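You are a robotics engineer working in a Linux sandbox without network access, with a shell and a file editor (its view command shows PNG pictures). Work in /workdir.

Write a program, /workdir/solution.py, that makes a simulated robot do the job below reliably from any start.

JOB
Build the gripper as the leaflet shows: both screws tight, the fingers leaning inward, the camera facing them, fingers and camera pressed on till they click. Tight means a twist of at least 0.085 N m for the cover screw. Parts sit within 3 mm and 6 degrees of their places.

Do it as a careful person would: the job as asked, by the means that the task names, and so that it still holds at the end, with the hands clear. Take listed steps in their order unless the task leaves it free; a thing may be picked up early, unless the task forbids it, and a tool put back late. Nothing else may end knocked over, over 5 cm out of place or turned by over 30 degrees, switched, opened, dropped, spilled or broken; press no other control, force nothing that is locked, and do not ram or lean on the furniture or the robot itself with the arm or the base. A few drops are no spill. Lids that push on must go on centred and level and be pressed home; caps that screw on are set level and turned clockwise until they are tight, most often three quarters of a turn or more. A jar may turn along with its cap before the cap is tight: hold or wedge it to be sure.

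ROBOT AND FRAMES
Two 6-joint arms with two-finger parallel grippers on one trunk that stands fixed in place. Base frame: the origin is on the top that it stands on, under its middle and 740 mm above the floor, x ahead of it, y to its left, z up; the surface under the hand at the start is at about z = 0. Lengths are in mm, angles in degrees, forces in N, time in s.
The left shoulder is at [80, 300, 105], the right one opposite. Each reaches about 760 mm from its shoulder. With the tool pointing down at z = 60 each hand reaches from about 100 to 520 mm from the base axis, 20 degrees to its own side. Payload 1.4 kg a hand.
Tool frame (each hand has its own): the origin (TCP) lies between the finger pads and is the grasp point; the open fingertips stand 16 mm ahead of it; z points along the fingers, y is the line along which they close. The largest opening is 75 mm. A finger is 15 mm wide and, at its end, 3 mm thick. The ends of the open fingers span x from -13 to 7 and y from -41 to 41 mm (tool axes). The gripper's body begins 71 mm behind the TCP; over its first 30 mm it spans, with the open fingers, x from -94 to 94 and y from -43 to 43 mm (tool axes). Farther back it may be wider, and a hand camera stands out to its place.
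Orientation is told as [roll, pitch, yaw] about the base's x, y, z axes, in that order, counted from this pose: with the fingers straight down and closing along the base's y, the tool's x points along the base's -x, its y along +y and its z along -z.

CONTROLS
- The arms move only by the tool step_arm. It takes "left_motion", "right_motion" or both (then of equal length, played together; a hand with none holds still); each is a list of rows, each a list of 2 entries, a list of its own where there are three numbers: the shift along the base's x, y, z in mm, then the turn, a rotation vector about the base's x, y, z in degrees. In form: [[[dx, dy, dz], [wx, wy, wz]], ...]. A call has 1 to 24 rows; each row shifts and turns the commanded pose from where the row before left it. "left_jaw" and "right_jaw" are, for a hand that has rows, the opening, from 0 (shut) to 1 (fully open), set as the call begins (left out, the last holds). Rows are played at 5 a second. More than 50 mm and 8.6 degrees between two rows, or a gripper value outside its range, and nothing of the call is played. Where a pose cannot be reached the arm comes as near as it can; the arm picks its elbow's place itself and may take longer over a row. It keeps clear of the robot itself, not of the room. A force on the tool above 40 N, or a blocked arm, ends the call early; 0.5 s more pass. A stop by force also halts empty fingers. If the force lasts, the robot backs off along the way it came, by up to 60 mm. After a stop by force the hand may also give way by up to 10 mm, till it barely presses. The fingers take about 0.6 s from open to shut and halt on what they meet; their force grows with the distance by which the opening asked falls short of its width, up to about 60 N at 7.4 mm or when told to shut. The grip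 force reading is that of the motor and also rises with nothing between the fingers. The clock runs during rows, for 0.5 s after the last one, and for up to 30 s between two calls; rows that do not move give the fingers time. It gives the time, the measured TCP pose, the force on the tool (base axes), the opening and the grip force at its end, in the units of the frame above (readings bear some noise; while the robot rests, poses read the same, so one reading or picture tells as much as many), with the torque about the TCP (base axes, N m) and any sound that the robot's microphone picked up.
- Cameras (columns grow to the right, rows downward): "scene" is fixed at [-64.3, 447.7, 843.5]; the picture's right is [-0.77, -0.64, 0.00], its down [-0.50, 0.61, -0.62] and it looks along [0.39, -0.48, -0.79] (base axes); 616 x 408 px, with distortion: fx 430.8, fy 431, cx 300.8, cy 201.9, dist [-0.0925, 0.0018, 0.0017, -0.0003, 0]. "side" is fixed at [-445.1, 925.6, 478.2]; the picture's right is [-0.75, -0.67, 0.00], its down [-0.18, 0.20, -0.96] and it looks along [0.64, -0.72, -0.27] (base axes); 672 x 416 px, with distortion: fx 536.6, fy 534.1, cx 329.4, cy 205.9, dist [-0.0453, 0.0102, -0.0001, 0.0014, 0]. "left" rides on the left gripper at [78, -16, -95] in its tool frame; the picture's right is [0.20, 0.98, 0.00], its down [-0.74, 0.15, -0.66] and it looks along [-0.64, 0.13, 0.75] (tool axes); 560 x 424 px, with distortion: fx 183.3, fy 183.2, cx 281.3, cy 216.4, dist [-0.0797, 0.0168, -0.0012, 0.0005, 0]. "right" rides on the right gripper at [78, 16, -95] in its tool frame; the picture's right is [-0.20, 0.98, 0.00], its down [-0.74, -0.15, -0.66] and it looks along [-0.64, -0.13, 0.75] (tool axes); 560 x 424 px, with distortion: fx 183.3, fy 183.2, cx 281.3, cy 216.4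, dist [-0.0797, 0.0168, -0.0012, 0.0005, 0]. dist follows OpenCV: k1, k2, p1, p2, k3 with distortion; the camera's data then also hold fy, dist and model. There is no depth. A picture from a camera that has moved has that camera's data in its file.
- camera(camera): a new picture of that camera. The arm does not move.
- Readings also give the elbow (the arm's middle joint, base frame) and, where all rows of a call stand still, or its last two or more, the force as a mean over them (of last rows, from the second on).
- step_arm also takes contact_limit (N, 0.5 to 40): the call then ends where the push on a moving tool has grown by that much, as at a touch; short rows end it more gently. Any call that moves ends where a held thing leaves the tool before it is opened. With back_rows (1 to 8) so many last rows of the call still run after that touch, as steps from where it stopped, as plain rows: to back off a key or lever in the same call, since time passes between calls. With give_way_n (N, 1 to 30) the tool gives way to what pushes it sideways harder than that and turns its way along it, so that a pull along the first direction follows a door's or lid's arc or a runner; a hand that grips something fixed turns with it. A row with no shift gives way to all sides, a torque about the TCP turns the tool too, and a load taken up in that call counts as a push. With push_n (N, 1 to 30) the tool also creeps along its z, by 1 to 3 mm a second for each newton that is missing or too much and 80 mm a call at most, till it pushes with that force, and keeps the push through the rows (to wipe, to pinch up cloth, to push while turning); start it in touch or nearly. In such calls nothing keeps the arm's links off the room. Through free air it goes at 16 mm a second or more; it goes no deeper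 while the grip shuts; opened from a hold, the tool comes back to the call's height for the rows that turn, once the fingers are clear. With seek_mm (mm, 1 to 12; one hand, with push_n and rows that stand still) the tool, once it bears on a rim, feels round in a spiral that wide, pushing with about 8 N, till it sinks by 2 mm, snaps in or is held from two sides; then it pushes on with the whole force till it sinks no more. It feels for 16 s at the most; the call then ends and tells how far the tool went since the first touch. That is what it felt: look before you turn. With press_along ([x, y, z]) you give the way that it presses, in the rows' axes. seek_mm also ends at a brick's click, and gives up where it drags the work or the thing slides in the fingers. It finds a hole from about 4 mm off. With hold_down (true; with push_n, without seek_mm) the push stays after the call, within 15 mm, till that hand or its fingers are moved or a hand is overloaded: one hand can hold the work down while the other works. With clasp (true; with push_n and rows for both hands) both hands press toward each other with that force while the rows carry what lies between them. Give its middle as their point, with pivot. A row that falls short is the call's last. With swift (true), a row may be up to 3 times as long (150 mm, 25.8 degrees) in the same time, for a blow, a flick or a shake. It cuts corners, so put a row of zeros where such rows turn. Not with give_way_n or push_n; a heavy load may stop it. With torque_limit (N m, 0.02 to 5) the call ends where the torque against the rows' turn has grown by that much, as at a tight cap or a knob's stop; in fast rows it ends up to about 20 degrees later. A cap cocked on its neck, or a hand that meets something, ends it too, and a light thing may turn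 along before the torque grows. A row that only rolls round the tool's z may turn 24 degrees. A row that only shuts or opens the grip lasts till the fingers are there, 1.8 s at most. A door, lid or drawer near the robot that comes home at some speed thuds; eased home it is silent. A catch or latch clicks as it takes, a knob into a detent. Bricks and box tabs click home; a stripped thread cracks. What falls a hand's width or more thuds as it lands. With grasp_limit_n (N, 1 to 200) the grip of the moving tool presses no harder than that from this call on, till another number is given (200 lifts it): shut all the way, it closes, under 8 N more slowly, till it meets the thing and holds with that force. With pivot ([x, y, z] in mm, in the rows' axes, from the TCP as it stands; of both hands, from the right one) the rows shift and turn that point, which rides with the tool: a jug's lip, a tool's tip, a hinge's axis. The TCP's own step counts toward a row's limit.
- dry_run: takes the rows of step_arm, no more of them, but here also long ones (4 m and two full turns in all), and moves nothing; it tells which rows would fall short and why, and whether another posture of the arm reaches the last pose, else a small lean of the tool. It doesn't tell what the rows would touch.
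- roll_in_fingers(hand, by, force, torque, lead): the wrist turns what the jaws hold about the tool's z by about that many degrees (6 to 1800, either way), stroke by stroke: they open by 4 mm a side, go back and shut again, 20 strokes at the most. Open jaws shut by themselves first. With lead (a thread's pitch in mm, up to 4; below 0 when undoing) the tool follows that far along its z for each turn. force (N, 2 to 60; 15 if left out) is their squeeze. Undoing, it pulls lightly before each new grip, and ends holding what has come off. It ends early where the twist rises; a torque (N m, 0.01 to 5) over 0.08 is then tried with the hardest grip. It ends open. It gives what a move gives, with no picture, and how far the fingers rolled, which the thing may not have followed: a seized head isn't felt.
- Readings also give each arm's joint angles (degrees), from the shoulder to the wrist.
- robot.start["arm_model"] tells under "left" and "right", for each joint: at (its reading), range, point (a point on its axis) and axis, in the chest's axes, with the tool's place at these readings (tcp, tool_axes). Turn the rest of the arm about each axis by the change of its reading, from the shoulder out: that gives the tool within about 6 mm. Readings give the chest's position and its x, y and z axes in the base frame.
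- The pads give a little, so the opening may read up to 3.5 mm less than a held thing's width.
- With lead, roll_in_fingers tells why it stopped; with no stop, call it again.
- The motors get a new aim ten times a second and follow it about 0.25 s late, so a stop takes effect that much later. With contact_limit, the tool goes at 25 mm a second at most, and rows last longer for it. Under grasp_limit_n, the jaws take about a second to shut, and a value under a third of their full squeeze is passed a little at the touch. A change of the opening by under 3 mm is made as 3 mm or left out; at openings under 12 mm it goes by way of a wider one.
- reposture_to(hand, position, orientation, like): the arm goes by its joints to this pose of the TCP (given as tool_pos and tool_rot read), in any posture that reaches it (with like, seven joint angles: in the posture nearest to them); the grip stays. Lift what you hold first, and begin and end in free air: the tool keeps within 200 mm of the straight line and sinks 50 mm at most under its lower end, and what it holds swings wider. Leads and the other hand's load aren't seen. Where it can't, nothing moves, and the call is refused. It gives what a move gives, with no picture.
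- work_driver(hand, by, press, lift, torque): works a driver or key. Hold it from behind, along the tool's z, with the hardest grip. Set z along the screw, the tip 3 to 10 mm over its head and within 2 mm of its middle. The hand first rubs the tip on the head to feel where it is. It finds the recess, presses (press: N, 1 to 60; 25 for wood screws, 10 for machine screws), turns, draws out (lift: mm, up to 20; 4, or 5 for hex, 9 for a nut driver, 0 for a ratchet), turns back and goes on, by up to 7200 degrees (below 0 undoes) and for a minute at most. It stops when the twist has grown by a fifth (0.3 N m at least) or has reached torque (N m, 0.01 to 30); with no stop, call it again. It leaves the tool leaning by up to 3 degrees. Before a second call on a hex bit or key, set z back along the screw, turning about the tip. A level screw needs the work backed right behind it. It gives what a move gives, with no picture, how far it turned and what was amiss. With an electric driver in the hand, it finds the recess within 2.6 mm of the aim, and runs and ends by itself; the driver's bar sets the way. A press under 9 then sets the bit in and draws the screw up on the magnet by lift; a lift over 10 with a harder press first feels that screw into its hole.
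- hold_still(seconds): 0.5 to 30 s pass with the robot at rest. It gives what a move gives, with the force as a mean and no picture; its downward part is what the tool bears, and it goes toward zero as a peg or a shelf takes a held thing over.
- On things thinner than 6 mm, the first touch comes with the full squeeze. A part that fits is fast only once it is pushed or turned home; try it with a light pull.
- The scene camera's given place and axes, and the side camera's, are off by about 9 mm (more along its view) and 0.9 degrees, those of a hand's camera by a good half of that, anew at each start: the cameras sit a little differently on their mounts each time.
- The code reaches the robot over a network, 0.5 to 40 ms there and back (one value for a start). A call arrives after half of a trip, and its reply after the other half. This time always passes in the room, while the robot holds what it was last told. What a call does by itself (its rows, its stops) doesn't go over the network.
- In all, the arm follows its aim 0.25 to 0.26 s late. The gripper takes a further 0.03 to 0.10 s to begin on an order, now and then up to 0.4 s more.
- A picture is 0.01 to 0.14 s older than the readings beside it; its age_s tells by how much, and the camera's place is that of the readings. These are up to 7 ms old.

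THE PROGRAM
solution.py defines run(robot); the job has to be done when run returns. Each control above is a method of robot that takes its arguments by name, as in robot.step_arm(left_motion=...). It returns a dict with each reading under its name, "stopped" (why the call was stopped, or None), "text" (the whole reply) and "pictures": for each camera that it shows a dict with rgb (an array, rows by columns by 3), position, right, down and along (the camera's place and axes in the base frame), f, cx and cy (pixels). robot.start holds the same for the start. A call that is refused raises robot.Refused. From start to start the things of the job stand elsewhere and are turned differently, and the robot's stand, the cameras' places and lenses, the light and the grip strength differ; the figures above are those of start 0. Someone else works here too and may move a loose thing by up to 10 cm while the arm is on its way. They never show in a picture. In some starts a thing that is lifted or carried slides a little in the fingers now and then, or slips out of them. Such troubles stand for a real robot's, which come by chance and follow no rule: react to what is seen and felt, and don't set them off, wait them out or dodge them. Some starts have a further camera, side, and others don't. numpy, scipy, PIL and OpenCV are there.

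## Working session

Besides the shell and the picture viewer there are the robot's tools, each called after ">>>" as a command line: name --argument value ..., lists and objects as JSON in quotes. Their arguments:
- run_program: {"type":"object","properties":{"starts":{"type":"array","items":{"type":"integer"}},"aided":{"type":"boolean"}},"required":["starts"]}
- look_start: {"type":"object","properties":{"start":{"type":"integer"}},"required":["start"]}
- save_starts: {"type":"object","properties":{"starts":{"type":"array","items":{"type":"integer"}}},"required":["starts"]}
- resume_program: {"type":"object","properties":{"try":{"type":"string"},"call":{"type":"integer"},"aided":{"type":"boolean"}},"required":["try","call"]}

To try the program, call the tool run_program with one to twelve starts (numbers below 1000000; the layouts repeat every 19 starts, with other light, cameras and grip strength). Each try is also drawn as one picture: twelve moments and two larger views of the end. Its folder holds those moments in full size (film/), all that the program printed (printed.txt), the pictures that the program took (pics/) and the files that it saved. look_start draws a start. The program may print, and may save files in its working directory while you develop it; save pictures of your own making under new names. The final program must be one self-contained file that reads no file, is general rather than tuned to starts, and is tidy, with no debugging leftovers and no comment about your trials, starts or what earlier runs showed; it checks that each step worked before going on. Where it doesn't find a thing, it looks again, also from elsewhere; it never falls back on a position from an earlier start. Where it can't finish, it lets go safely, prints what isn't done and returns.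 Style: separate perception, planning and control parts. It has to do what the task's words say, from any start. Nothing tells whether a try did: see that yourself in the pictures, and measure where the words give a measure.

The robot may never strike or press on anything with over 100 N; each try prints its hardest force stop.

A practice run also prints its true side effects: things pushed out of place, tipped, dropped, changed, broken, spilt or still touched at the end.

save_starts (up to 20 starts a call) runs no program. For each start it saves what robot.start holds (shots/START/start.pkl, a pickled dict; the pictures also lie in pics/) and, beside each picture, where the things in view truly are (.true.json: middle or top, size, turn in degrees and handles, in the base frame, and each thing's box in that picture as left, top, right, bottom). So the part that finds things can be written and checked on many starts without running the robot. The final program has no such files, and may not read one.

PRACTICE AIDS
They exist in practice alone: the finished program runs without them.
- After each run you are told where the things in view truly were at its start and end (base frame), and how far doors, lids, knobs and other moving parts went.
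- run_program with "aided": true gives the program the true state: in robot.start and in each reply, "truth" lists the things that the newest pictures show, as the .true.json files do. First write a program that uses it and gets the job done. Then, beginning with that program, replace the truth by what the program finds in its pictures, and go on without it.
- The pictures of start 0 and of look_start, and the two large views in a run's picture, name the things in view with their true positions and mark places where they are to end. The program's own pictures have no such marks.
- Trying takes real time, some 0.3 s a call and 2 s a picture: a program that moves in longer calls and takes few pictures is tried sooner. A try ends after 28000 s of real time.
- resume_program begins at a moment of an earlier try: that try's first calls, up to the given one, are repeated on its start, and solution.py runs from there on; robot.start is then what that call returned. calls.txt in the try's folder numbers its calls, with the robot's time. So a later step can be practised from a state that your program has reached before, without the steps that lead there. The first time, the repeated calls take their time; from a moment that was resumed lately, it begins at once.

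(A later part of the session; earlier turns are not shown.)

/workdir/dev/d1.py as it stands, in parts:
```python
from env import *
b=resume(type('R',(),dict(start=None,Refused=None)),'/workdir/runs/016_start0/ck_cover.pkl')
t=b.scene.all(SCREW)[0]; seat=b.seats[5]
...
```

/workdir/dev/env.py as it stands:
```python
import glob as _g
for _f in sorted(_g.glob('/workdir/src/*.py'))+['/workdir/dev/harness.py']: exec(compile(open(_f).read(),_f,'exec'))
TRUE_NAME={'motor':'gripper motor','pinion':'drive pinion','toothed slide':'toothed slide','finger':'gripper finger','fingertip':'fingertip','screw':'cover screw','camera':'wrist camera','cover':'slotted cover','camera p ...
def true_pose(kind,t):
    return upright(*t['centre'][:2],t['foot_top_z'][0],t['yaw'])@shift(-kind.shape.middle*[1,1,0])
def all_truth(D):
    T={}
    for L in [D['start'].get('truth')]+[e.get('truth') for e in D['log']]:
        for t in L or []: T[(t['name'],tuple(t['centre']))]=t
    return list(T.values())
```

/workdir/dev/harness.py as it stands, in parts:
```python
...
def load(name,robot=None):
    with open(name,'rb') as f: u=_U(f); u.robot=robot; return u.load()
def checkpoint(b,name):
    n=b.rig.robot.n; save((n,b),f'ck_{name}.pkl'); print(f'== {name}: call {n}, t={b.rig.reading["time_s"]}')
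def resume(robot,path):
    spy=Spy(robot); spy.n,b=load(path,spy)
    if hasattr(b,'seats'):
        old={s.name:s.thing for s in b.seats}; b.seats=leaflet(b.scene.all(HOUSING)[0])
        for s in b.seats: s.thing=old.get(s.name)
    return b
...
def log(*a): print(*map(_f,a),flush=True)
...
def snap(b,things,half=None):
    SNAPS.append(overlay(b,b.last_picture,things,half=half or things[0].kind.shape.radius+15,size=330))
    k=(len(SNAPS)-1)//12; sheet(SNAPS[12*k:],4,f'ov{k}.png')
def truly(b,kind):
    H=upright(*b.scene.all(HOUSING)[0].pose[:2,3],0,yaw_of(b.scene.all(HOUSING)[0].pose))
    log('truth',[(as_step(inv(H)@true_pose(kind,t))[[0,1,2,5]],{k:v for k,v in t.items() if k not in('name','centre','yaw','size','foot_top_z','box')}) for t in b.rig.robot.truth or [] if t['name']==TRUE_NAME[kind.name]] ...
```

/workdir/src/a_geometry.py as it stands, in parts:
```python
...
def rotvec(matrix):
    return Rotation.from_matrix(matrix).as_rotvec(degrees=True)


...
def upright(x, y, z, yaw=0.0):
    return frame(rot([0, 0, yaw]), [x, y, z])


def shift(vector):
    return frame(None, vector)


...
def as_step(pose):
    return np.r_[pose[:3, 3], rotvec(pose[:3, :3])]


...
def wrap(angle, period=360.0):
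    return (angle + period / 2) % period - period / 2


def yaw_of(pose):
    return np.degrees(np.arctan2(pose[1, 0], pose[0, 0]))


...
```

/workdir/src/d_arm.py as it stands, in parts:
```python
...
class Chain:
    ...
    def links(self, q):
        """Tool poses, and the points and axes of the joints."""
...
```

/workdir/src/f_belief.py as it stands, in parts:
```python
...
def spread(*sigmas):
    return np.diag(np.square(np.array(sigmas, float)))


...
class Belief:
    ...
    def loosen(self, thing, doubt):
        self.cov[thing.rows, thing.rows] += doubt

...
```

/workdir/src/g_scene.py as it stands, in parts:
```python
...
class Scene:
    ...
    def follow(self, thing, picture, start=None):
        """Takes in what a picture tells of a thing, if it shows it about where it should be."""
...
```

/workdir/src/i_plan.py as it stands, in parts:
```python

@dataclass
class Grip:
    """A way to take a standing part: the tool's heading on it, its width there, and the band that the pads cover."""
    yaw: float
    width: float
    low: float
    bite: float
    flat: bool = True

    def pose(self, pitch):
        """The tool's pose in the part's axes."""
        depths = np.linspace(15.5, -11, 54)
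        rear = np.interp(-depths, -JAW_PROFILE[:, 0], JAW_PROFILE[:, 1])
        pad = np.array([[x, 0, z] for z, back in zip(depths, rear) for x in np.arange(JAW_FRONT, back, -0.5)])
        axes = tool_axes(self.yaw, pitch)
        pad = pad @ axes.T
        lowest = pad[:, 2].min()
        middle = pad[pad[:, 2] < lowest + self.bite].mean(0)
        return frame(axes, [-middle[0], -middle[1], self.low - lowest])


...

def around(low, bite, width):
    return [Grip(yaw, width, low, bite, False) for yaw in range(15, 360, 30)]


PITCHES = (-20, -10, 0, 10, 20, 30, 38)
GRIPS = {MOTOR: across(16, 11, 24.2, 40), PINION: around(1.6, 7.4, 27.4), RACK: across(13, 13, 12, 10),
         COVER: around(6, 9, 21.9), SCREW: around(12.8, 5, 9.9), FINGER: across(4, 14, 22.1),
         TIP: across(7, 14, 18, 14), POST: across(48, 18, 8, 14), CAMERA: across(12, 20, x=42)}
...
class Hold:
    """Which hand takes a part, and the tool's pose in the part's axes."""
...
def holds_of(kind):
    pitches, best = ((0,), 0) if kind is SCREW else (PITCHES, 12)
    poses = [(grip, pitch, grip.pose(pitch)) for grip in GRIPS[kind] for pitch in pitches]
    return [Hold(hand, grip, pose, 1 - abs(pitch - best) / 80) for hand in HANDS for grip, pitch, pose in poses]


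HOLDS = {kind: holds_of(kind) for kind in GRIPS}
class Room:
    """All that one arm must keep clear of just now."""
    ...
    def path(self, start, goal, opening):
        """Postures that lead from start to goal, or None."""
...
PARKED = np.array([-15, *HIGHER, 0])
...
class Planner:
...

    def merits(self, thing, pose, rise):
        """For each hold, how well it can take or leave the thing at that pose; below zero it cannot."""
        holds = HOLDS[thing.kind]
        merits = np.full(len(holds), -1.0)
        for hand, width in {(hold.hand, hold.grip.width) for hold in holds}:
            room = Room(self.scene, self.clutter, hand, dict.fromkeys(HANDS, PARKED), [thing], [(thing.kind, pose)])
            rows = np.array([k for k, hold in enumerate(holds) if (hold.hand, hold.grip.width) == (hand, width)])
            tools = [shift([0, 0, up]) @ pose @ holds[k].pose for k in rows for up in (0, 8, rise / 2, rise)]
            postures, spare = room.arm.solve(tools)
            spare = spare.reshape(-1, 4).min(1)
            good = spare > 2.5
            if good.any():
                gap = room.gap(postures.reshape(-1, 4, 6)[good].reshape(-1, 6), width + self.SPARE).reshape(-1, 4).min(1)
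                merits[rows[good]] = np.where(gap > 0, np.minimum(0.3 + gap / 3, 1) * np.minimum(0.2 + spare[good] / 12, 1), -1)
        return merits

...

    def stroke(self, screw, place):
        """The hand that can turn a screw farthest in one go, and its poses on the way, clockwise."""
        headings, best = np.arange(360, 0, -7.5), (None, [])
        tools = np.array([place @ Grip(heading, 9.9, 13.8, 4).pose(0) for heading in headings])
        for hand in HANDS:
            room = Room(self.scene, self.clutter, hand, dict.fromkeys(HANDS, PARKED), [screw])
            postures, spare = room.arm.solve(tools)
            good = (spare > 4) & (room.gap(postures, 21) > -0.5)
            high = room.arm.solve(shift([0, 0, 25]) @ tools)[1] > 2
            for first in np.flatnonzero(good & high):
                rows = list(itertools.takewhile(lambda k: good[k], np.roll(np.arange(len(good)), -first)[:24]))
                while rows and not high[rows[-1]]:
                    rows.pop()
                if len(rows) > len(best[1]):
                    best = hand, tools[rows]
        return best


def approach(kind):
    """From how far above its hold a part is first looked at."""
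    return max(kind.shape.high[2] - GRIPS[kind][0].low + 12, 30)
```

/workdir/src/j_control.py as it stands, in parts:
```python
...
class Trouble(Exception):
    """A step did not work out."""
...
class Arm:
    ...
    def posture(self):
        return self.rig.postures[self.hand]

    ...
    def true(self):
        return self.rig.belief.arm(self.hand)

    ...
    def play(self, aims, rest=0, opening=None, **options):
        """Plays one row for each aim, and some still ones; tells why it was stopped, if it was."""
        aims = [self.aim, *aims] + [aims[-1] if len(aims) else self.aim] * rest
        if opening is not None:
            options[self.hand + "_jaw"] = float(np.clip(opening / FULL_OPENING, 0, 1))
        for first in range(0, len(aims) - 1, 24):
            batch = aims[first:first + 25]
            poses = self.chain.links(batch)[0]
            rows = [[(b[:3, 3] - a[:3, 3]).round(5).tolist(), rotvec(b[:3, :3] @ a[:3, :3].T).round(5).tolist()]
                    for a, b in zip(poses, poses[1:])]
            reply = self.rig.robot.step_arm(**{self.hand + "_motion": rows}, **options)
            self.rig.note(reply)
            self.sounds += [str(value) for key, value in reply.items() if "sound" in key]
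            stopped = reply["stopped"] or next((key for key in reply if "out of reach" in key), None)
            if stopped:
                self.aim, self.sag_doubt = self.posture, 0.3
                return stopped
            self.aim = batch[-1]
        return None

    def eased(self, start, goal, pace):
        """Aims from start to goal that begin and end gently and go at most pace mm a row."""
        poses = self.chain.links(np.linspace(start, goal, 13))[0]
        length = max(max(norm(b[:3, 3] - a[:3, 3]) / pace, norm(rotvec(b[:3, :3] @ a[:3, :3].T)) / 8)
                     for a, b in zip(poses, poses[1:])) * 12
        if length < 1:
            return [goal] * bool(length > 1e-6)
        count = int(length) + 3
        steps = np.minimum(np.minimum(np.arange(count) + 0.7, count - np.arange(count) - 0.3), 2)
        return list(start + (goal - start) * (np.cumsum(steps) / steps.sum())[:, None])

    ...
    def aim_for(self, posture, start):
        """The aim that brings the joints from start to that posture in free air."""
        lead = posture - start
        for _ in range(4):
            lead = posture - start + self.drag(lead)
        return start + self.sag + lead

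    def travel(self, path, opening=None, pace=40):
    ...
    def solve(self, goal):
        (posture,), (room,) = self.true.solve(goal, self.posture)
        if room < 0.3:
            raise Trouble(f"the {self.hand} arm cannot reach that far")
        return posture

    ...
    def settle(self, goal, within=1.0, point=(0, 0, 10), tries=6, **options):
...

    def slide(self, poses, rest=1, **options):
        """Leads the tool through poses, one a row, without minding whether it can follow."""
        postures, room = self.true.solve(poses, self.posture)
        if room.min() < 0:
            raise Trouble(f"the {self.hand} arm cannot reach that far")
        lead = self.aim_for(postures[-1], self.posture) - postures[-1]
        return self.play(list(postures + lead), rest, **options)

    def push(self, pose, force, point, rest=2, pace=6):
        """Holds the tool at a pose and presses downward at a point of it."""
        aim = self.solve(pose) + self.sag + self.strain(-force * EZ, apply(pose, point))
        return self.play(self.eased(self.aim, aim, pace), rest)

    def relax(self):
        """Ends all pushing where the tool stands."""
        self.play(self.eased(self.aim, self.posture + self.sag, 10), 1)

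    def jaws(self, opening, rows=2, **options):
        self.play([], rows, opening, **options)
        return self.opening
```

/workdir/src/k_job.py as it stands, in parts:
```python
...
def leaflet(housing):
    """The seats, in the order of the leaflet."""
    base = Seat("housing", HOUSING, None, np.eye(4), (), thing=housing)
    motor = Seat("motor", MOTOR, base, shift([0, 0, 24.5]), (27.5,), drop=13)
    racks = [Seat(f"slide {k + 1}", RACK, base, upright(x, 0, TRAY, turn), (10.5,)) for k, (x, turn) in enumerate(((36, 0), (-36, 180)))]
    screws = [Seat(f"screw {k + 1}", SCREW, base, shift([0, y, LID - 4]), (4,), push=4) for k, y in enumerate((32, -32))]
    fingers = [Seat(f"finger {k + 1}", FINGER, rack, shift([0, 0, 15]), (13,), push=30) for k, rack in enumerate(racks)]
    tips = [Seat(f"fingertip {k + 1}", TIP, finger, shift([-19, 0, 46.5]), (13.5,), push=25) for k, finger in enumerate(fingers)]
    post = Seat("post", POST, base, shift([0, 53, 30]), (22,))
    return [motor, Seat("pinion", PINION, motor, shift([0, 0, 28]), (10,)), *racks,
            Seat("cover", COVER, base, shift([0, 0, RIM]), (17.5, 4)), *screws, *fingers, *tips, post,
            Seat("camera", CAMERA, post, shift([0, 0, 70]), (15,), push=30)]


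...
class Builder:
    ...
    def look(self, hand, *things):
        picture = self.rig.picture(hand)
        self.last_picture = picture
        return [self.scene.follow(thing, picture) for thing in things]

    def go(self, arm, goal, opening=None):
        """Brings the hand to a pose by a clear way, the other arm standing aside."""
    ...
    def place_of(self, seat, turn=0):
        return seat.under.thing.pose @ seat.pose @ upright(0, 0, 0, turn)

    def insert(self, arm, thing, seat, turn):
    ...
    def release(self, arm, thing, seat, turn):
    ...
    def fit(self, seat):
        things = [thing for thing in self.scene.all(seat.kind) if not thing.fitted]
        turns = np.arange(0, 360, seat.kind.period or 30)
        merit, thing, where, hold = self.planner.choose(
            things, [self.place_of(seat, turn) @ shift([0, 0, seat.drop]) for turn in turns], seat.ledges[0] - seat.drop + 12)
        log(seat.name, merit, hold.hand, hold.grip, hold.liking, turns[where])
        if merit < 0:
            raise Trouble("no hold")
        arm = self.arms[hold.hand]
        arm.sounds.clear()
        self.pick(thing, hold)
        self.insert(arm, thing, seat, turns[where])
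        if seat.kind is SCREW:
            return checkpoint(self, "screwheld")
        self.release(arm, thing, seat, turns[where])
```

>>> resume_program --try "017_start0" --call 200 --aided true

```text
start 0: the program ran to its end; ended at 626 s after 150 calls; force stops 0; side effects: grip cover is still touched; picture: runs/019_start0/film.png
truly, at the start (base frame, mm): gripper motor middle [380.0, 358.0, 19.0], turned -7.0 degrees; drive pinion middle [140.0, 89.0, 5.0], turned -9.0 degrees; toothed slide middle [242.0, 30.0, 14.0], turned -165.0 degrees; toothed slide middle [410.0, 124.0, 14.0], turned -12.0 degrees; slotted cover middle [281.0, 237.0, 8.0], turned 162.0 degrees; fingertip middle [450.0, 7.0, 12.0], turned -83.0 degrees; fingertip middle [496.0, -232.0, 12.0], turned 116.0 degrees; camera post middle [389.0, -215.0, 47.0], turned -98.0 degrees; cover screw middle [368.0, -25.0, 17.0], turned -172.0 degrees; cover screw middle [327.0, -348.0, 9.0], turned 89.0 degrees; gripper finger middle [407.0, 221.0, 30.0], turned 158.0 degrees; gripper finger middle [252.0, -217.0, 30.0], turned 128.0 degrees; wrist camera middle [122.0, -187.0, 17.0], turned -36.0 degrees; t-handle hex key middle [382.0, -260.0, 57.0], turned -98.0 degrees; tool holder middle [391.0, -200.0, 13.0], turned -98.0 degrees; parts bin middle [605.0, 370.0, 63.0], turned -90.0 degrees
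truly, at the end (base frame, mm): gripper motor middle [330.0, 20.0, 43.0], turned -90.0 degrees; toothed slide middle [322.0, 7.0, 66.0], turned -90.0 degrees; toothed slide middle [338.0, 33.0, 66.0], turned 90.0 degrees; slotted cover middle [330.0, 20.0, 71.0], turned -90.0 degrees; fingertip middle [450.0, 7.0, 12.0], turned -83.0 degrees; fingertip middle [496.0, -232.0, 12.0], turned 116.0 degrees; camera post middle [389.0, -215.0, 47.0], turned -98.0 degrees; cover screw middle [362.0, 20.0, 64.0], turned -60.0 degrees; gripper finger middle [407.0, 221.0, 30.0], turned 158.0 degrees; gripper finger middle [252.0, -217.0, 30.0], turned 128.0 degrees; wrist camera middle [122.0, -187.0, 17.0], turned -36.0 degrees; t-handle hex key middle [382.0, -260.0, 57.0], turned -98.0 degrees; tool holder middle [391.0, -200.0, 13.0], turned -98.0 degrees; leaflet middle [619.0, 20.0, 133.0], turned -90.0 degrees; filament spool middle [615.0, -450.0, 31.0], turned -71.0 degrees; parts bin middle [605.0, 370.0, 63.0], turned -90.0 degrees
 -0.00] [1.24 -0.29 2.34] [-0.05 0.00 0.04] -0.28 ()
4 [-0.14 -0.29 0.31] 8.70 36.40 None [0.81 0.88 0.27 -0.12 -0.20 -0.00] [0.67 -0.51 2.56] [0.02 0.00 0.05] -0.26 ()
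5 [-0.16 -0.18 0.31] 9.10 21.70 None [0.86 1.01 0.44 0.01 -0.73 0.09] [0.31 -1.02 2.60] [0.05 -0.02 0.05] 0.15 ()
truth (([44.56 37.83 8.00 -81.95],{'tilt': 0}),([-0.43 31.79 58.00 108.05],{'tilt': 0}))
6 [-0.09 0.64 0.22] 8.70 35.20 None [0.81 -1.36 0.64 -0.79 -0.61 0.01] [0.92 -0.24 2.45] [-0.03 -0.06 0.01] 0.34 ()
7 [-0.62 -0.23 0.42] 8.70 20.70 None [1.30 1.43 0.23 -0.28 -0.59 0.20] [0.78 -0.53 2.35] [-0.04 -0.02 0.05] 0.44 ()
8 [-0.22 1.11 -0.26] 8.40 37.30 None [1.05 -1.27 0.21 -0.44 -0.35 -0.10] [1.03 0.28 1.50] [-0.03 -0.07 0.05] 0.58 ()
truth (([44.56 37.83 8.00 -81.95],{'tilt': 0}),([-0.43 31.79 56.00 -35.95],{'tilt': 0}))
9 [0.08 -0.30 0.10] 8.40 32.90 None [0.77 0.41 0.36 -0.05 -0.41 -0.30] [0.69 -0.81 2.50] [0.00 -0.10 0.03] 0.45 ()
== s9: call 284, t=493.7
10 [-0.63 0.58 0.14] 8.70 37.70 None [1.14 -0.50 0.20 -0.55 -0.33 -0.30] [0.92 -0.54 2.34] [0.01 -0.02 0.02] 0.72 ()
11 [0.38 0.14 0.23] 8.70 36.90 None [1.32 -0.56 0.14 -0.33 -0.27 0.10] [1.50 -0.63 1.66] [0.06 0.07 0.05] 1.29 ()
truth (([44.56 37.83 8.00 -81.95],{'tilt': 0}),([-0.43 31.79 55.00 161.05],{'tilt': 0}))
12 [0.18 0.12 0.22] 9.10 21.10 None [0.98 -1.59 0.08 -0.56 -0.43 -0.50] [1.77 -0.44 1.49] [-0.01 -0.01 0.06] 0.86 ()
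truth (([44.56 37.83 8.00 -81.95],{'tilt': 0}),([-0.43 31.79 55.00 47.05],{'tilt': 0}))
13 [0.71 0.04 0.01] 9.10 18.80 None [1.07 -2.09 0.38 -0.56 -0.43 -0.30] [2.18 -1.09 1.91] [-0.02 -0.01 0.06] 1.08 ()
truth (([44.56 37.83 8.00 -81.95],{'tilt': 0}),([-0.43 31.79 55.00 45.05],{'tilt': 0}))
14 [0.15 -0.63 0.10] 8.70 33.80 None [0.98 -0.81 0.36 -0.21 -0.07 -0.50] [1.19 -0.74 1.94] [-0.03 0.01 0.08] 0.78 ()
truth (([44.56 37.83 8.00 -81.95],{'tilt': 0}),([-0.43 31.79 55.00 36.05],{'tilt': 0}))
15 [0.68 -0.57 0.21] 8.70 37.40 None [0.83 -3.87 0.02 -1.04 -0.25 -0.79] [0.84 -0.33 1.64] [0.04 0.02 0.13] 0.70 ()
truth (([44.56 37.83 8.00 -81.95],{'tilt': 0}),([-0.43 31.79 55.00 30.05],{'tilt': 0}))
16 [0.00 -0.12 -0.18] 8.70 17.50 None [0.76 -2.33 0.35 -0.76 -0.40 -0.29] [2.03 -0.71 1.72] [-0.05 0.00 0.05] 1.18 ()
truth (([44.56 37.83 8.00 -81.95],{'tilt': 0}),([-0.43 31.79 55.00 30.05],{'tilt': 0}))
17 [-0.17 0.56 -0.28] 8.70 20.00 None [0.92 -1.98 0.20 -0.53 -0.23 -0.40] [1.58 -0.90 2.16] [0.01 0.02 0.05] 1.08 ()
truth (([44.56 37.83 8.00 -81.95],{'tilt': 0}),([-0.43 31.79 55.00 30.05],{'tilt': 0}))
```

```bash
cd /workdir; head -32 runs/019_start0/printed.txt | cut -c1-200; tail -8 runs/019_start0/calls.txt | cut -c1-200
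```

```text
left (0.88,0.84) [0.00 0.04 -0.40 -0.04 0.01 0.00] ()
left 24
(0.86,0.71)
0 [0.48 0.14 -0.12] 8.70 22.10 None [-0.00 -1.06 0.22 -0.08 -0.41 -0.34] [1.22 -0.60 1.89] [0.05 0.02 0.05] -0.58 ()
grip_force: 21.2
left_joint angles: [48.1, 38.3, 0.0, 62.6, 77.5, 88.9, -50.5]
left_elbow: [182.9, 163.1, 312.2]
right_tool_pos: [273.1, -359.6, 180.9]
right_tool_rot: [-0.4, -8.4, -15.3]
right_contact_force: [-1.2, 0.2, 0.5]
right_mean force: [-0.03, 0.17, 0.14]
right_moment: [0.04, -0.03, -0.01]
right_opening: 17.5
right_grip_force: 0.1
right_joint angles: [-15.3, -7.8, 0.0, 98.2, 81.2, 90.3, -0.1]
right_elbow: [45.1, -295.8, 366.9]
left joints allow a turn about the tool's z of: [60.0, -170.0]
chest position: [-0.0, 0.1, 104.8]
chest axes: [[1.0, 0.0, 0.0], [0.0, 1.0, 0.0], [0.0, 0.0, 1.0]]
1 [0.33 0.75 0.07] 8.70 19.60 None [0.14 -1.99 0.34 -0.62 -0.65 0.17] [-0.21 0.37 0.98] [-0.01 0.01 0.01] -0.02 ()
2 [-0.42 -0.11 0.35] 8.70 20.00 None [0.27 -1.94 0.04 -0.79 -0.41 0.18] [0.91 -0.49 2.37] [0.01 -0.02 -0.01] -0.05 ()
truth (([44.56 37.83 8.00 -81.95],{'tilt': 0}),([-0.43 31.79 59.00 -86.95],{'tilt': 0}))
3 [0.55 -0.63 -0.07] 8.70 20.30 None [0.96 0.35 0.24 -0.25 -0.38 -0.00] [1.24 -0.29 2.34] [-0.05 0.00 0.04] -0.28 ()
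4 [-0.14 -0.29 0.31] 8.70 36.40 None [0.81 0.88 0.27 -0.12 -0.20 -0.00] [0.67 -0.51 2.56] [0.02 0.00 0.05] -0.26 ()
5 [-0.16 -0.18 0.31] 9.10 21.70 None [0.86 1.01 0.44 0.01 -0.73 0.09] [0.31 -1.02 2.60] [0.05 -0.02 0.05] 0.15 ()
truth (([44.56 37.83 8.00 -81.95],{'tilt': 0}),([-0.43 31.79 58.00 108.05],{'tilt': 0}))
6 [-0.09 0.64 0.22] 8.70 35.20 None [0.81 -1.36 0.64 -0.79 -0.61 0.01] [0.92 -0.24 2.45] [-0.03 -0.06 0.01] 0.34 ()
7 [-0.62 -0.23 0.42] 8.70 20.70 None [1.30 1.43 0.23 -0.28 -0.59 0.20] [0.78 -0.53 2.35] [-0.04 -0.02 0.05] 0.44 ()
8 [-0.22 1.11 -0.26] 8.40 37.30 None [1.05 -1.27 0.21 -0.44 -0.35 -0.10] [1.03 0.28 1.50] [-0.03 -0.07 0.05] 0.58 ()
truth (([44.56 37.83 8.00 -81.95],{'tilt': 0}),([-0.43 31.79 56.00 -35.95],{'tilt': 0}))
9 [0.08 -0.30 0.10] 8.40 32.90 None [0.77 0.41 0.36 -0.05 -0.41 -0.30] [0.69 -0.81 2.50] [0.00 -0.10 0.03] 0.45 ()
== s9: call 284, t=493.7
343 609.6 s step_arm
344 610.3 s step_arm
345 612.8 s step_arm
346 618.2 s step_arm
347 619.1 s step_arm
348 620.2 s step_arm
349 620.2 s camera
350 625.5 s step_arm
```

```bash
cd /workdir; cat > solution.py <<'E'
import sys; sys.path.insert(0,'/workdir/dev')
from env import *
def run(robot):
    b=resume(robot,'/workdir/runs/019_start0/ck_s9.pkl')
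    seat=b.seats[5]; thing=seat.thing
    H=b.scene.all(HOUSING)[0]
    place=lambda: H.pose@shift([0,32,LID-12+.7])
    hand,tools=b.planner.stroke(thing,place())
    arm=b.arms[hand]; log(arm.sag)
    def tr(): b.look(hand); return [ (t['centre'][2],t['yaw']) for t in b.rig.robot.truth if t['name']=='cover screw'][-1]
    def mom(): return np.array(b.rig.reading[hand+'_moment'])[2]
    for k,(lim,n,step) in enumerate([(None,24,1),(None,24,1),(.1,24,1),(.1,24,1),(.15,24,1),(.2,24,1),(None,24,1),(None,24,1)]):
        arm.settle(tools[0],1.2)
        arm.jaws(0,4,grasp_limit_n=200)
        g=b.rig.reading[hand+'_grip_force']; m0=mom(); q0=arm.posture[5]
        if k<6:
            st=arm.slide(tools[1:n],0,**({'torque_limit':lim} if lim else {}))
            log(k,lim,g,m0,st,arm.posture[5]-q0,mom(),arm.force,arm.sounds,tr())
        else:
            for j in range(1,9):
                st=arm.slide(tools[j:j+1],0); m=mom(); arm.play([],3)
                log(k,j,arm.posture[5]-q0,m,mom(),(arm.aim-arm.posture)[5],arm.force,arm.sounds,tr() if j%4==0 else '')
        arm.jaws(20,2)
        arm.travel([arm.solve(tools[12]),arm.solve(tools[0])] if abs(arm.posture[5]-q0)>90 else [arm.solve(tools[0])]) if 0 else None
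        i=int(min(23,abs(wrap(yaw_of(arm.pose)-yaw_of(tools[0])))/7.5))
        arm.slide(tools[i::-1],0)
    log(arm.sag)
E
```

```text
(no output)
```

>>> resume_program --try "019_start0" --call 284 --aided true

```text
start 0: the program ran to its end; ended at 594 s after 83 calls; force stops 0; side effects: none; picture: runs/020_start0/film.png
truly, at the start (base frame, mm): gripper motor middle [380.0, 358.0, 19.0], turned -7.0 degrees; drive pinion middle [140.0, 89.0, 5.0], turned -9.0 degrees; toothed slide middle [242.0, 30.0, 14.0], turned -165.0 degrees; toothed slide middle [410.0, 124.0, 14.0], turned -12.0 degrees; slotted cover middle [281.0, 237.0, 8.0], turned 162.0 degrees; fingertip middle [450.0, 7.0, 12.0], turned -83.0 degrees; fingertip middle [496.0, -232.0, 12.0], turned 116.0 degrees; camera post middle [389.0, -215.0, 47.0], turned -98.0 degrees; cover screw middle [368.0, -25.0, 17.0], turned -172.0 degrees; cover screw middle [327.0, -348.0, 9.0], turned 89.0 degrees; gripper finger middle [407.0, 221.0, 30.0], turned 158.0 degrees; gripper finger middle [252.0, -217.0, 30.0], turned 128.0 degrees; wrist camera middle [122.0, -187.0, 17.0], turned -36.0 degrees; t-handle hex key middle [382.0, -260.0, 57.0], turned -98.0 degrees; tool holder middle [391.0, -200.0, 13.0], turned -98.0 degrees; parts bin middle [605.0, 370.0, 63.0], turned -90.0 degrees
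truly, at the end (base frame, mm): gripper motor middle [330.0, 20.0, 43.0], turned -90.0 degrees; toothed slide middle [322.0, 7.0, 66.0], turned -90.0 degrees; toothed slide middle [338.0, 33.0, 66.0], turned 90.0 degrees; slotted cover middle [330.0, 20.0, 71.0], turned -90.0 degrees; fingertip middle [450.0, 7.0, 12.0], turned -83.0 degrees; fingertip middle [496.0, -232.0, 12.0], turned 116.0 degrees; camera post middle [389.0, -215.0, 47.0], turned -98.0 degrees; cover screw middle [362.0, 20.0, 64.0], turned -77.0 degrees; gripper finger middle [407.0, 221.0, 30.0], turned 158.0 degrees; gripper finger middle [252.0, -217.0, 30.0], turned 128.0 degrees; wrist camera middle [122.0, -187.0, 17.0], turned -36.0 degrees; t-handle hex key middle [382.0, -260.0, 57.0], turned -98.0 degrees; tool holder middle [391.0, -200.0, 13.0], turned -98.0 degrees; leaflet middle [619.0, 20.0, 133.0], turned -90.0 degrees; filament spool middle [615.0, -450.0, 31.0], turned -71.0 degrees; parts bin middle [605.0, 370.0, 63.0], turned -90.0 degrees
[0.09 -0.41 0.94 -0.34 -0.43 0.95]
0 None 59.90 0.00 None -161.83 0.08 [-2.10 2.20 0.30] () (64.00,-112.00)
1 None 60.30 -0.01 None -161.07 0.10 [1.50 -3.60 2.70] () (64.00,75.00)
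2 0.10 60.20 -0.01 stopped in row 14 (left hand): the torque grew by the amount asked; the commanded pose is now the measured one -91.26 0.00 [0.60 -1.10 1.20] () (64.00,-20.00)
3 0.10 59.30 0.00 stopped in row 4 (left hand): the torque grew by the amount asked; the commanded pose is now the measured one -26.10 -0.04 [1.70 -0.80 0.80] () (64.00,-46.00)
4 0.15 59.80 -0.01 stopped in row 3 (left hand): the torque grew by the amount asked; the commanded pose is now the measured one -9.39 -0.17 [1.50 0.20 1.20] () (64.00,-55.00)
5 0.20 59.60 0.03 stopped in row 3 (left hand): the torque grew by the amount asked; the commanded pose is now the measured one -10.72 -0.08 [0.90 0.30 0.60] () (64.00,-68.00)
6 1 -6.07 0.24 0.13 -2.32 [-0.65 0.42 0.12] () 
6 2 -13.67 0.24 0.14 -2.38 [-1.42 0.77 -0.07] () 
6 3 -21.29 0.35 0.21 -2.30 [-0.84 0.07 0.38] () 
6 4 -28.51 0.17 0.17 -2.53 [-1.12 1.01 0.01] () (64.00,-74.00)
6 5 -36.27 0.21 0.14 -2.11 [-0.92 0.46 0.34] () 
6 6 -43.82 0.07 0.11 -1.80 [-0.78 0.82 0.00] () 
6 7 -50.75 0.24 0.13 -2.03 [-1.29 1.00 0.16] () 
6 8 -57.69 0.25 0.11 -2.17 [-1.49 0.81 -0.18] () (64.00,-75.00)
7 1 -6.58 0.24 0.14 -2.09 [-0.75 0.61 0.00] () 
7 2 -14.26 0.27 0.13 -2.07 [0.54 -0.79 -0.05] () 
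7 3 -21.70 0.26 0.17 -2.17 [0.05 -0.50 0.46] () 
7 4 -28.91 0.22 0.16 -2.41 [-1.08 0.45 0.17] () (64.00,-77.00)
7 5 -36.46 0.22 0.16 -2.20 [-1.04 0.67 0.00] () 
7 6 -44.24 0.07 0.09 -1.66 [-0.58 0.70 -0.26] () 
7 7 -51.28 0.16 0.10 -1.77 [-0.62 0.47 -0.09] () 
7 8 -58.09 0.28 0.12 -2.04 [-1.63 0.28 0.14] () (64.00,-77.00)
[0.05 0.04 -0.39 0.06 -0.01 -0.71]
```

```bash
cd /workdir; cat > dev/lay.py <<'E'
from env import *
import glob
for s in range(19):
    T={}
    for f in glob.glob(f'/workdir/shots/{s}/pics/*.true.json'):
        for t in json.load(open(f))['things']: T[(t['name'],tuple(t['centre']))]=t
    row=[]
    for (n,c),t in sorted(T.items()):
        if n in('parts bin','leaflet','filament spool'): continue
        if n=='cover screw' or t['foot_top_z'][0]>5 or t['tilt']>3 or n not in TRUE_NAME.values(): row.append(f"{n.split()[-1]}{tuple(int(x) for x in c)}"+(f"t{t['tilt']}" if t['tilt']>3 else ''))
    print(s,len(T),' '.join(row))
E
cd dev; python3 lay.py; ls ../shots | tr '\n' ' '
```

```text
0 16 screw(327, -348, 9) screw(368, -25, 17)
1 16 screw(488, 25, 9) screw(508, -104, 9)
2 16 screw(266, 5, 9) screw(393, -35, 17)
3 16 screw(350, -296, 9) screw(508, 259, 9)
4 16 screw(292, -38, 9) screw(375, -74, 9)
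5 16 screw(255, -34, 9) screw(522, 158, 9)
6 16 screw(156, 43, 9)
7 16 screw(444, -74, 9) screw(472, -18, 9)
8 16 screw(428, -15, 9) screw(465, 126, 9)
9 16 screw(531, -107, 9) screw(546, 144, 9)
10 16 screw(206, -114, 9) screw(354, -271, 9)
11 16 screw(241, -98, 9) screw(475, -236, 9)
12 16 screw(235, -22, 9) screw(253, -67, 9)
13 16 
14 16 screw(246, -225, 9) screw(310, 191, 9)
15 16 screw(447, 148, 17) screw(551, -198, 9)
16 16 screw(239, -230, 9) screw(254, -204, 9)
17 16 screw(349, -76, 9)
18 16 screw(453, -195, 9)
0 1 10 11 12 13 14 15 16 17 18 2 3 4 5 6 7 8 9 
```

```bash
cd /workdir; python3 - <<'E'
p='src/i_plan.py'; s=open(p).read()
s=s.replace('''    pitches, best = ((0,), 0) if kind is SCREW else (PITCHES, 12)
    poses = [(grip, pitch, grip.pose(pitch)) for grip in GRIPS[kind] for pitch in pitches]
    return [Hold(hand, grip, pose, 1 - abs(pitch - best) / 80) for hand in HANDS for grip, pitch, pose in poses]''',
'''    poses = [(grip, pitch, grip.pose(pitch)) for grip in GRIPS[kind] for pitch in PITCHES]
    return [Hold(hand, grip, pose, 1 - abs(pitch - 12) / 80) for hand in HANDS for grip, pitch, pose in poses]''')
s=s.replace("Grip(heading, 9.9, 13.8, 4)","Grip(heading, 9.9, 14.4, 4)")
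open(p,'w').write(s)

p='src/j_control.py'; s=open(p).read()
s=s.replace('''    def slide(self, poses, rest=1, **options):
        """Leads the tool through poses, one a row, without minding whether it can follow."""
        postures, room = self.true.solve(poses, self.posture)
        if room.min() < 0:
            raise Trouble(f"the {self.hand} arm cannot reach that far")
        lead = self.aim_for(postures[-1], self.posture) - postures[-1]
        return self.play(list(postures + lead), rest, **options)
''','''    def slide(self, poses, rest=1, **options):
        """Leads the tool through poses, one a row, without minding whether it can follow."""
        postures, room = self.true.solve(poses, self.posture)
        if room.min() < 0:
            raise Trouble(f"the {self.hand} arm cannot reach that far")
        lead = self.aim_for(postures[-1], self.posture) - postures[-1]
        return self.play(list(postures + lead), rest, **options)

    @property
    def twist(self):
        """The torque against a clockwise turn, in N m."""
        return self.rig.reading[self.hand + "_moment"][2]
''')
open(p,'w').write(s)

p='src/k_job.py'; s=open(p).read()
s=s.replace('''        if seat.kind is SCREW:
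            return checkpoint(self, "screwheld")
''','')
s=s.replace('''        self.release(arm, thing, seat, turns[where])
''','''        self.release(arm, thing, seat, turns[where])
        if seat.kind is SCREW:
            self.tighten(seat)

    def tighten(self, seat):
        """Turns a screw down with the fingers until it twists back hard."""
        housing, screw = seat.under.thing, seat.thing
        home = seat.pose @ shift([0, 0, -THREAD])
        hand, tools = self.planner.stroke(screw, housing.pose @ home)
        if len(tools) < 6:
            raise Trouble(f"there is no room to turn the {seat.name}")
        arm, stroke = self.arms[hand], inv(housing.pose) @ tools
        self.go(arm, shift([0, 0, 25]) @ tools[0], 20)
        self.look(hand, housing, screw)
        turned = 0.0
        while turned < 360 * THREAD + 1200:
            tools = housing.pose @ stroke
            arm.settle(tools[0], 1.2)
            arm.jaws(0, 4)
            stopped = arm.slide(shift([0, 0, -3 * (turned < 300)]) @ tools[1:], 0, torque_limit=0.2)
            reached = int(np.argmin([norm(rotvec(inv(tool)[:3, :3] @ arm.pose[:3, :3])) for tool in tools]))
            turned += 7.5 * max(reached, 3)
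            twists = [arm.twist]
            if stopped or arm.twist > 0.12:
                for _ in range(4):
                    if reached + 1 < len(tools):
                        reached += 1
                        arm.slide(tools[reached:reached + 1], 0)
                        twists.append(arm.twist)
            log("stroke", turned, bool(stopped), twists, arm.force, arm.sounds)
            arm.relax()
            arm.jaws(20)
            if len(twists) > 4 and np.mean(twists[-3:]) > 0.14:
                break
            arm.slide(tools[reached::-1], 0)
        else:
            raise Trouble(f"the {seat.name} does not get tight")
        start = arm.pose
        arm.slide([shift([0, 0, height]) @ start for height in np.linspace(3, 25, 6)], 2)
        screw.pose = housing.pose @ home
        self.belief.loosen(screw, spread(0.2, 0.2, 3, 0.1, 0.1, 1))
        fits = self.look(hand, housing, screw)
        log("tight", [f and round(f.agreement, 2) for f in fits], as_step(inv(housing.pose @ home) @ screw.pose))
        snap(self, [screw, housing])
''')
s=s.replace('shift([0, y, LID - 4]), (4,), push=4)','shift([0, y, LID - 12 + THREAD]), (6,), push=4)')
s=s.replace('''SCREW)


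@dataclass''','''SCREW)
THREAD = 6.0


@dataclass''')
open(p,'w').write(s)
E
cat > solution.py <<'E'
import sys; sys.path.insert(0,'/workdir/dev')
from env import *
def run(robot):
    b=resume(robot,'/workdir/runs/016_start0/ck_cover.pkl')
    b.belief.add(SCREW,upright(368,-25,8),spread(1,1,.1,.1,.1,5))
    for seat in b.seats[5:8]:
        b.fit(seat); truly(b,seat.kind); checkpoint(b,seat.name.replace(' ',''))
E
```

```text
(no output)
```

>>> resume_program --try "016_start0" --call 175 --aided true

```text
start 0: the program crashed; ended at 538 s after 117 calls; force stops 0; side effects: grip screw1 is still touched; picture: runs/021_start0/film.png
truly, at the start (base frame, mm): gripper motor middle [380.0, 358.0, 19.0], turned -7.0 degrees; drive pinion middle [140.0, 89.0, 5.0], turned -9.0 degrees; toothed slide middle [242.0, 30.0, 14.0], turned -165.0 degrees; toothed slide middle [410.0, 124.0, 14.0], turned -12.0 degrees; slotted cover middle [281.0, 237.0, 8.0], turned 162.0 degrees; fingertip middle [450.0, 7.0, 12.0], turned -83.0 degrees; fingertip middle [496.0, -232.0, 12.0], turned 116.0 degrees; camera post middle [389.0, -215.0, 47.0], turned -98.0 degrees; cover screw middle [368.0, -25.0, 17.0], turned -172.0 degrees; cover screw middle [327.0, -348.0, 9.0], turned 89.0 degrees; gripper finger middle [407.0, 221.0, 30.0], turned 158.0 degrees; gripper finger middle [252.0, -217.0, 30.0], turned 128.0 degrees; wrist camera middle [122.0, -187.0, 17.0], turned -36.0 degrees; t-handle hex key middle [382.0, -260.0, 57.0], turned -98.0 degrees; tool holder middle [391.0, -200.0, 13.0], turned -98.0 degrees; parts bin middle [605.0, 370.0, 63.0], turned -90.0 degrees
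truly, at the end (base frame, mm): gripper motor middle [330.0, 20.0, 43.0], turned -90.0 degrees; toothed slide middle [322.0, 7.0, 66.0], turned -90.0 degrees; toothed slide middle [338.0, 33.0, 66.0], turned 90.0 degrees; slotted cover middle [330.0, 20.0, 71.0], turned -90.0 degrees; fingertip middle [450.0, 7.0, 12.0], turned -83.0 degrees; fingertip middle [496.0, -232.0, 12.0], turned 116.0 degrees; camera post middle [389.0, -215.0, 47.0], turned -98.0 degrees; cover screw middle [368.0, -25.0, 17.0], turned -172.0 degrees; cover screw middle [362.0, 20.0, 64.0], turned 92.0 degrees; gripper finger middle [407.0, 221.0, 30.0], turned 158.0 degrees; gripper finger middle [252.0, -217.0, 30.0], turned 128.0 degrees; wrist camera middle [122.0, -187.0, 17.0], turned -36.0 degrees; t-handle hex key middle [382.0, -260.0, 57.0], turned -98.0 degrees; tool holder middle [391.0, -200.0, 13.0], turned -98.0 degrees; leaflet middle [619.0, 20.0, 133.0], turned -90.0 degrees; filament spool middle [615.0, -450.0, 31.0], turned -71.0 degrees
.31 -0.14 -0.01] (0.66,0.50) 8.40
seen (0.92,None) [-1.46 0.18 19.41 -0.30 -0.12 0.03]
seen (0.93,None) [0.18 1.47 9.11 -0.00 -0.20 0.09] [0.51 0.26 0.56 0.25 0.50 4.63]
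tried [0.00 0.00] [0.00 0.00] [0.39 0.84 6.17 0.14 -0.68 -0.01] [0.97 1.47 3.69]
seen (0.95,None) [-0.73 -0.14 7.92 -0.16 0.27 0.03] [0.51 0.26 0.55 0.25 0.50 4.63]
tried [-0.00 0.00] [0.16 0.34] [0.40 -0.02 0.27 0.05 -0.08 0.05] [1.67 2.19 2.12]
down [0.23 0.37 0.08 0.08 -0.18 -0.05] [-0.64 -0.49 1.05] ()
push 4.00 [0.17 -0.05 -0.44 0.09 0.13 -0.14] [-1.41 -1.55 3.44] ()
relaxed [0.17 0.65 0.36 0.02 0.01 -0.25] [-0.40 -0.60 -0.90]
left (0.94,0.84) [-0.04 -0.12 -0.46 0.10 -0.03 -0.00] ()
stroke 172.50 False (0.06) [-0.60 -0.20 0.90] ()
stroke 345.00 False (0.06) [0.20 -0.70 2.00] ()
stroke 517.50 False (0.08) [-0.20 0.30 1.00] ()
stroke 690.00 False (0.09) [-2.30 2.70 1.40] ()
stroke 862.50 False (0.09) [-1.90 1.80 -0.60] ()
stroke 1035.00 False (0.09) [0.10 -0.40 0.00] ()
stroke 1207.50 False (0.01) [3.40 -3.10 1.30] ()
stroke 1380.00 False (0.05) [-1.70 2.40 0.20] ()
stroke 1552.50 False (0.05) [-1.50 2.60 -0.80] ()
stroke 1725.00 False (0.03) [0.30 -0.40 2.10] ()
stroke 1897.50 False (0.10) [3.70 -3.10 1.20] ()
stroke 2070.00 False (0.06) [2.10 -1.60 1.30] ()
Traceback (most recent call last):
  File "solution.py", line 7, in run
    b.fit(seat); truly(b,seat.kind); checkpoint(b,seat.name.replace(' ',''))
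    ~~~~~^^^^^^
  File "/workdir/src/k_job.py", line 195, in fit
    self.tighten(seat)
    ~~~~~~~~~~~~^^^^^^
  File "/workdir/src/k_job.py", line 220, in tighten
    arm.slide(tools[reached:reached + 1], 0)
    ~~~~~~~~~^^^^^^^^^^^^^^^^^^^^^^^^^^^^^^^
  File "/workdir/src/j_control.py", line 168, in slide
    return self.play(list(postures + lead), rest, **options)
           ~~~~~~~~~^^^^^^^^^^^^^^^^^^^^^^^^^^^^^^^^^^^^^^^^
  File "/workdir/src/j_control.py", line 78, in play
    reply = self.rig.robot.step_arm(**{self.hand + "_motion": rows}, **options)
  File "/workdir/dev/harness.py", line 10, in g
    r=f(**a); s.n+=1
Refused: row 1 steps farther than a row can; nothing moved
```

```bash
cd /workdir; python3 - <<'E'
p='src/j_control.py'; s=open(p).read()
s=s.replace('''        aims = [self.aim, *aims] + [aims[-1] if len(aims) else self.aim] * rest
''','''        aims = [self.aim, *aims]
        aims = aims[:1] + [aim for a, b in zip(aims, aims[1:]) for aim in np.linspace(a, b, self.rows_for(a, b) + 1)[1:]]
        aims += aims[-1:] * rest
''')
s=s.replace('''    def eased(self''','''    def rows_for(self, start, goal):
        a, b = self.chain.links([start, goal])[0]
        return int(max(norm(b[:3, 3] - a[:3, 3]) / 48, norm(rotvec(b[:3, :3] @ a[:3, :3].T)) / 8.4)) + 1

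    def eased(self''')
open(p,'w').write(s)
p='src/k_job.py'; s=open(p).read()
s=s.replace('''            self.tighten(seat)
''','''            checkpoint(self, "loose" + seat.name[-1])
            self.tighten(seat)
''')
open(p,'w').write(s)
E
```

```text
(no output)
```

>>> resume_program --try "016_start0" --call 175 --aided true

```text
start 0: the program crashed; ended at 530 s after 120 calls; force stops 0; side effects: none; picture: runs/022_start0/film.png
truly, at the start (base frame, mm): gripper motor middle [380.0, 358.0, 19.0], turned -7.0 degrees; drive pinion middle [140.0, 89.0, 5.0], turned -9.0 degrees; toothed slide middle [242.0, 30.0, 14.0], turned -165.0 degrees; toothed slide middle [410.0, 124.0, 14.0], turned -12.0 degrees; slotted cover middle [281.0, 237.0, 8.0], turned 162.0 degrees; fingertip middle [450.0, 7.0, 12.0], turned -83.0 degrees; fingertip middle [496.0, -232.0, 12.0], turned 116.0 degrees; camera post middle [389.0, -215.0, 47.0], turned -98.0 degrees; cover screw middle [368.0, -25.0, 17.0], turned -172.0 degrees; cover screw middle [327.0, -348.0, 9.0], turned 89.0 degrees; gripper finger middle [407.0, 221.0, 30.0], turned 158.0 degrees; gripper finger middle [252.0, -217.0, 30.0], turned 128.0 degrees; wrist camera middle [122.0, -187.0, 17.0], turned -36.0 degrees; t-handle hex key middle [382.0, -260.0, 57.0], turned -98.0 degrees; tool holder middle [391.0, -200.0, 13.0], turned -98.0 degrees; parts bin middle [605.0, 370.0, 63.0], turned -90.0 degrees
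truly, at the end (base frame, mm): toothed slide middle [322.0, 7.0, 66.0], turned -90.0 degrees; toothed slide middle [338.0, 33.0, 66.0], turned 90.0 degrees; slotted cover middle [330.0, 20.0, 71.0], turned -90.0 degrees; fingertip middle [450.0, 7.0, 12.0], turned -83.0 degrees; fingertip middle [496.0, -232.0, 12.0], turned 116.0 degrees; camera post middle [389.0, -215.0, 47.0], turned -98.0 degrees; cover screw middle [362.0, 20.0, 64.0], turned 83.0 degrees; gripper finger middle [407.0, 221.0, 30.0], turned 158.0 degrees; gripper finger middle [252.0, -217.0, 30.0], turned 128.0 degrees; wrist camera middle [122.0, -187.0, 17.0], turned -36.0 degrees; t-handle hex key middle [382.0, -260.0, 57.0], turned -98.0 degrees; tool holder middle [391.0, -200.0, 13.0], turned -98.0 degrees; leaflet middle [619.0, 20.0, 133.0], turned -90.0 degrees; filament spool middle [615.0, -450.0, 31.0], turned -71.0 degrees; parts bin middle [605.0, 370.0, 63.0], turned -90.0 degrees
screw 1 0.97 right Grip(yaw=15, width=9.9, low=12.8, bite=5, flat=False) 0.97 120
before [-0.18 -0.09 0.30 0.09 -0.09 -0.25] 18.20
opening 8.40 60.10 [-0.19 -0.03 0.30 0.09 -0.09 -0.25]
after [-0.11 0.01 0.30 0.10 -0.10 -0.37] (0.65,0.48) 8.40
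seen (0.94,None) [-1.97 0.79 16.46 -0.18 0.15 0.05]
seen (0.92,None) [0.26 1.02 9.17 -0.25 -0.29 -0.02] [0.52 0.26 0.56 0.25 0.50 4.64]
tried [0.00 0.00] [0.00 0.00] [-0.12 -0.09 0.80 0.01 0.21 0.04] [1.44 1.82 1.84]
down [-0.09 -0.21 0.70 -0.05 0.09 0.03] [0.75 1.28 0.56] ()
push 4.00 [-0.49 0.34 -0.01 -0.08 0.18 0.02] [0.28 0.38 3.69] ()
relaxed [-0.20 -0.04 0.70 0.01 0.21 0.04] [0.70 1.20 1.50]
left (0.94,0.76) [-0.05 -0.10 -0.41 0.07 -0.03 0.00] ()
== loose1: call 205, t=317.2
stroke 172.50 False (0.14) [2.40 -4.60 2.80] ()
stroke 345.00 False (0.02) [0.50 -0.60 1.60] ()
stroke 517.50 False (0.07) [-1.60 -0.30 0.40] ()
stroke 690.00 False (0.04) [2.70 -3.50 3.40] ()
stroke 862.50 False (0.02) [-2.30 1.90 -0.40] ()
stroke 1035.00 False (0.07) [1.20 -0.90 1.90] ()
stroke 1207.50 False (0.06) [0.60 -1.20 1.60] ()
stroke 1380.00 False (0.04) [1.00 -0.90 2.40] ()
stroke 1552.50 False (0.03) [-2.10 3.30 0.20] ()
stroke 1725.00 False (0.03) [1.60 -1.40 2.80] ()
stroke 1897.50 False (0.09) [0.20 0.60 -0.20] ()
stroke 2070.00 False (0.10) [3.10 -1.80 0.60] ()
stroke 2137.50 True (-0.07,0.15,0.23,0.25,0.23) [-3.10 2.80 0.00] ()
tight (0.91,0.78) [-0.48 -0.04 -0.80 0.01 -0.01 0.03]
truth (([-0.76 31.95 55.00 173.07],{'tilt': 0}))
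== screw1: call 295, t=529.8
screw 2 -0.60 left Grip(yaw=15, width=9.9, low=12.8, bite=5, flat=False) 0.60 0
Traceback (most recent call last):
  File "solution.py", line 7, in run
    b.fit(seat); truly(b,seat.kind); checkpoint(b,seat.name.replace(' ',''))
    ~~~~~^^^^^^
  File "/workdir/src/k_job.py", line 188, in fit
    raise Trouble("no hold")
env.Trouble: no hold
```

```bash
cd /workdir; python3 - <<'E'
p='src/i_plan.py'; s=open(p).read()
s=s.replace('''    flat: bool = True

    def pose''','''    flat: bool = True
    lip: float = 0.0

    def pose''')
s=s.replace('''        middle = pad[pad[:, 2] < lowest + self.bite].mean(0)
''','''        middle = pad[pad[:, 2] < lowest + self.bite].mean(0) + self.lip * axes[:, 0]
''')
s=s.replace('''def around(low, bite, width):
    return [Grip(yaw, width, low, bite, False) for yaw in range(15, 360, 30)]''','''def around(low, bite, width, step=30, lips=(0,)):
    return [Grip(yaw, width, low, bite, False, lip) for yaw in range(15, 375, step) for lip in lips]''')
s=s.replace("around(12.8, 5, 9.9)","around(12.8, 5, 9.9, 15, (0, 3))")
s=s.replace("1 - abs(pitch - 12) / 80)","1 - abs(pitch - 12) / 80 - grip.lip / 15)")
a=s.index('    def merits('); b=s.index('    def stroke(')
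s=s[:a]+'''    def merits(self, thing, poses, rise):
        """How well each hold can take or leave the thing at each of these poses, which look alike; below zero it cannot."""
        holds = HOLDS[thing.kind]
        merits = np.zeros((len(holds), len(poses)))
        for hand, width in {(hold.hand, hold.grip.width) for hold in holds}:
            room = Room(self.scene, self.clutter, hand, dict.fromkeys(HANDS, PARKED), [thing], [(thing.kind, poses[0])])
            rows = [k for k, hold in enumerate(holds) if (hold.hand, hold.grip.width) == (hand, width)]
            tools = np.array([pose @ holds[k].pose for k in rows for pose in poses])
            _, first, same = np.unique(tools.round(2).reshape(-1, 16) + 0.0, axis=0, return_index=True, return_inverse=True)
            postures, spare = room.arm.solve([shift([0, 0, up]) @ tool for tool in tools[first] for up in (0, 8, rise / 2, rise)])
            spare = spare.reshape(-1, 4).min(1)
            good, gap = spare > 2.5, np.zeros(len(spare))
            if good.any():
                gap[good] = room.gap(postures.reshape(-1, 4, 6)[good].reshape(-1, 6), width + self.SPARE).reshape(-1, 4).min(1)
            merit = np.where(gap > 0, np.minimum(0.3 + gap / 3, 1) * np.minimum(0.2 + spare / 12, 1), -1)
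            merits[rows] = merit[same].reshape(len(rows), -1)
        return merits.T

    def choose(self, things, places, rise):
        """The best of the ways to take one of the things straight to one of the places."""
        holds = HOLDS[things[0].kind]
        liking = np.array([hold.liking for hold in holds])
        taking = [self.merits(thing, [thing.pose], approach(thing.kind)) for thing in things]
        merits = np.minimum(np.array(taking), self.merits(things[0], places, rise)) * liking
        which, where, how = np.unravel_index(merits.argmax(), merits.shape)
        return merits.max(), things[which], where, holds[how]

'''+s[b:]
open(p,'w').write(s)
E
cat > dev/d1.py <<'E'
from env import *
b=resume(type('R',(),dict(start=None,Refused=None)),'/workdir/runs/022_start0/ck_screw1.pkl')
for seat in b.seats[6:9]:
    t0=time.time()
    things=[t for t in b.scene.all(seat.kind) if not t.fitted]
    turns = np.arange(0, 360, seat.kind.period or 30)
    m,t,w,h=b.planner.choose(things,[b.place_of(seat,turn) for turn in turns],seat.ledges[0]+12)
    log(seat.name,m,t.pose[:3,3],turns[w],h.hand,h.grip,h.liking,time.time()-t0)
E
cd dev; python3 d1.py
```

```text
screw 2 -0.40 [368.00 -25.00 8.00] 0 left Grip(yaw=15, width=9.9, low=12.8, bite=5, flat=False, lip=3) 0.40 2.14
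finger 1 0.97 [247.63 -211.77 -0.02] 0 right Grip(yaw=180, width=22.1, low=4, bite=14, flat=True, lip=0.0) 0.97 0.11
finger 2 0.97 [401.09 222.23 -0.04] 0 left Grip(yaw=180, width=22.1, low=4, bite=14, flat=True, lip=0.0) 0.97 0.13
```

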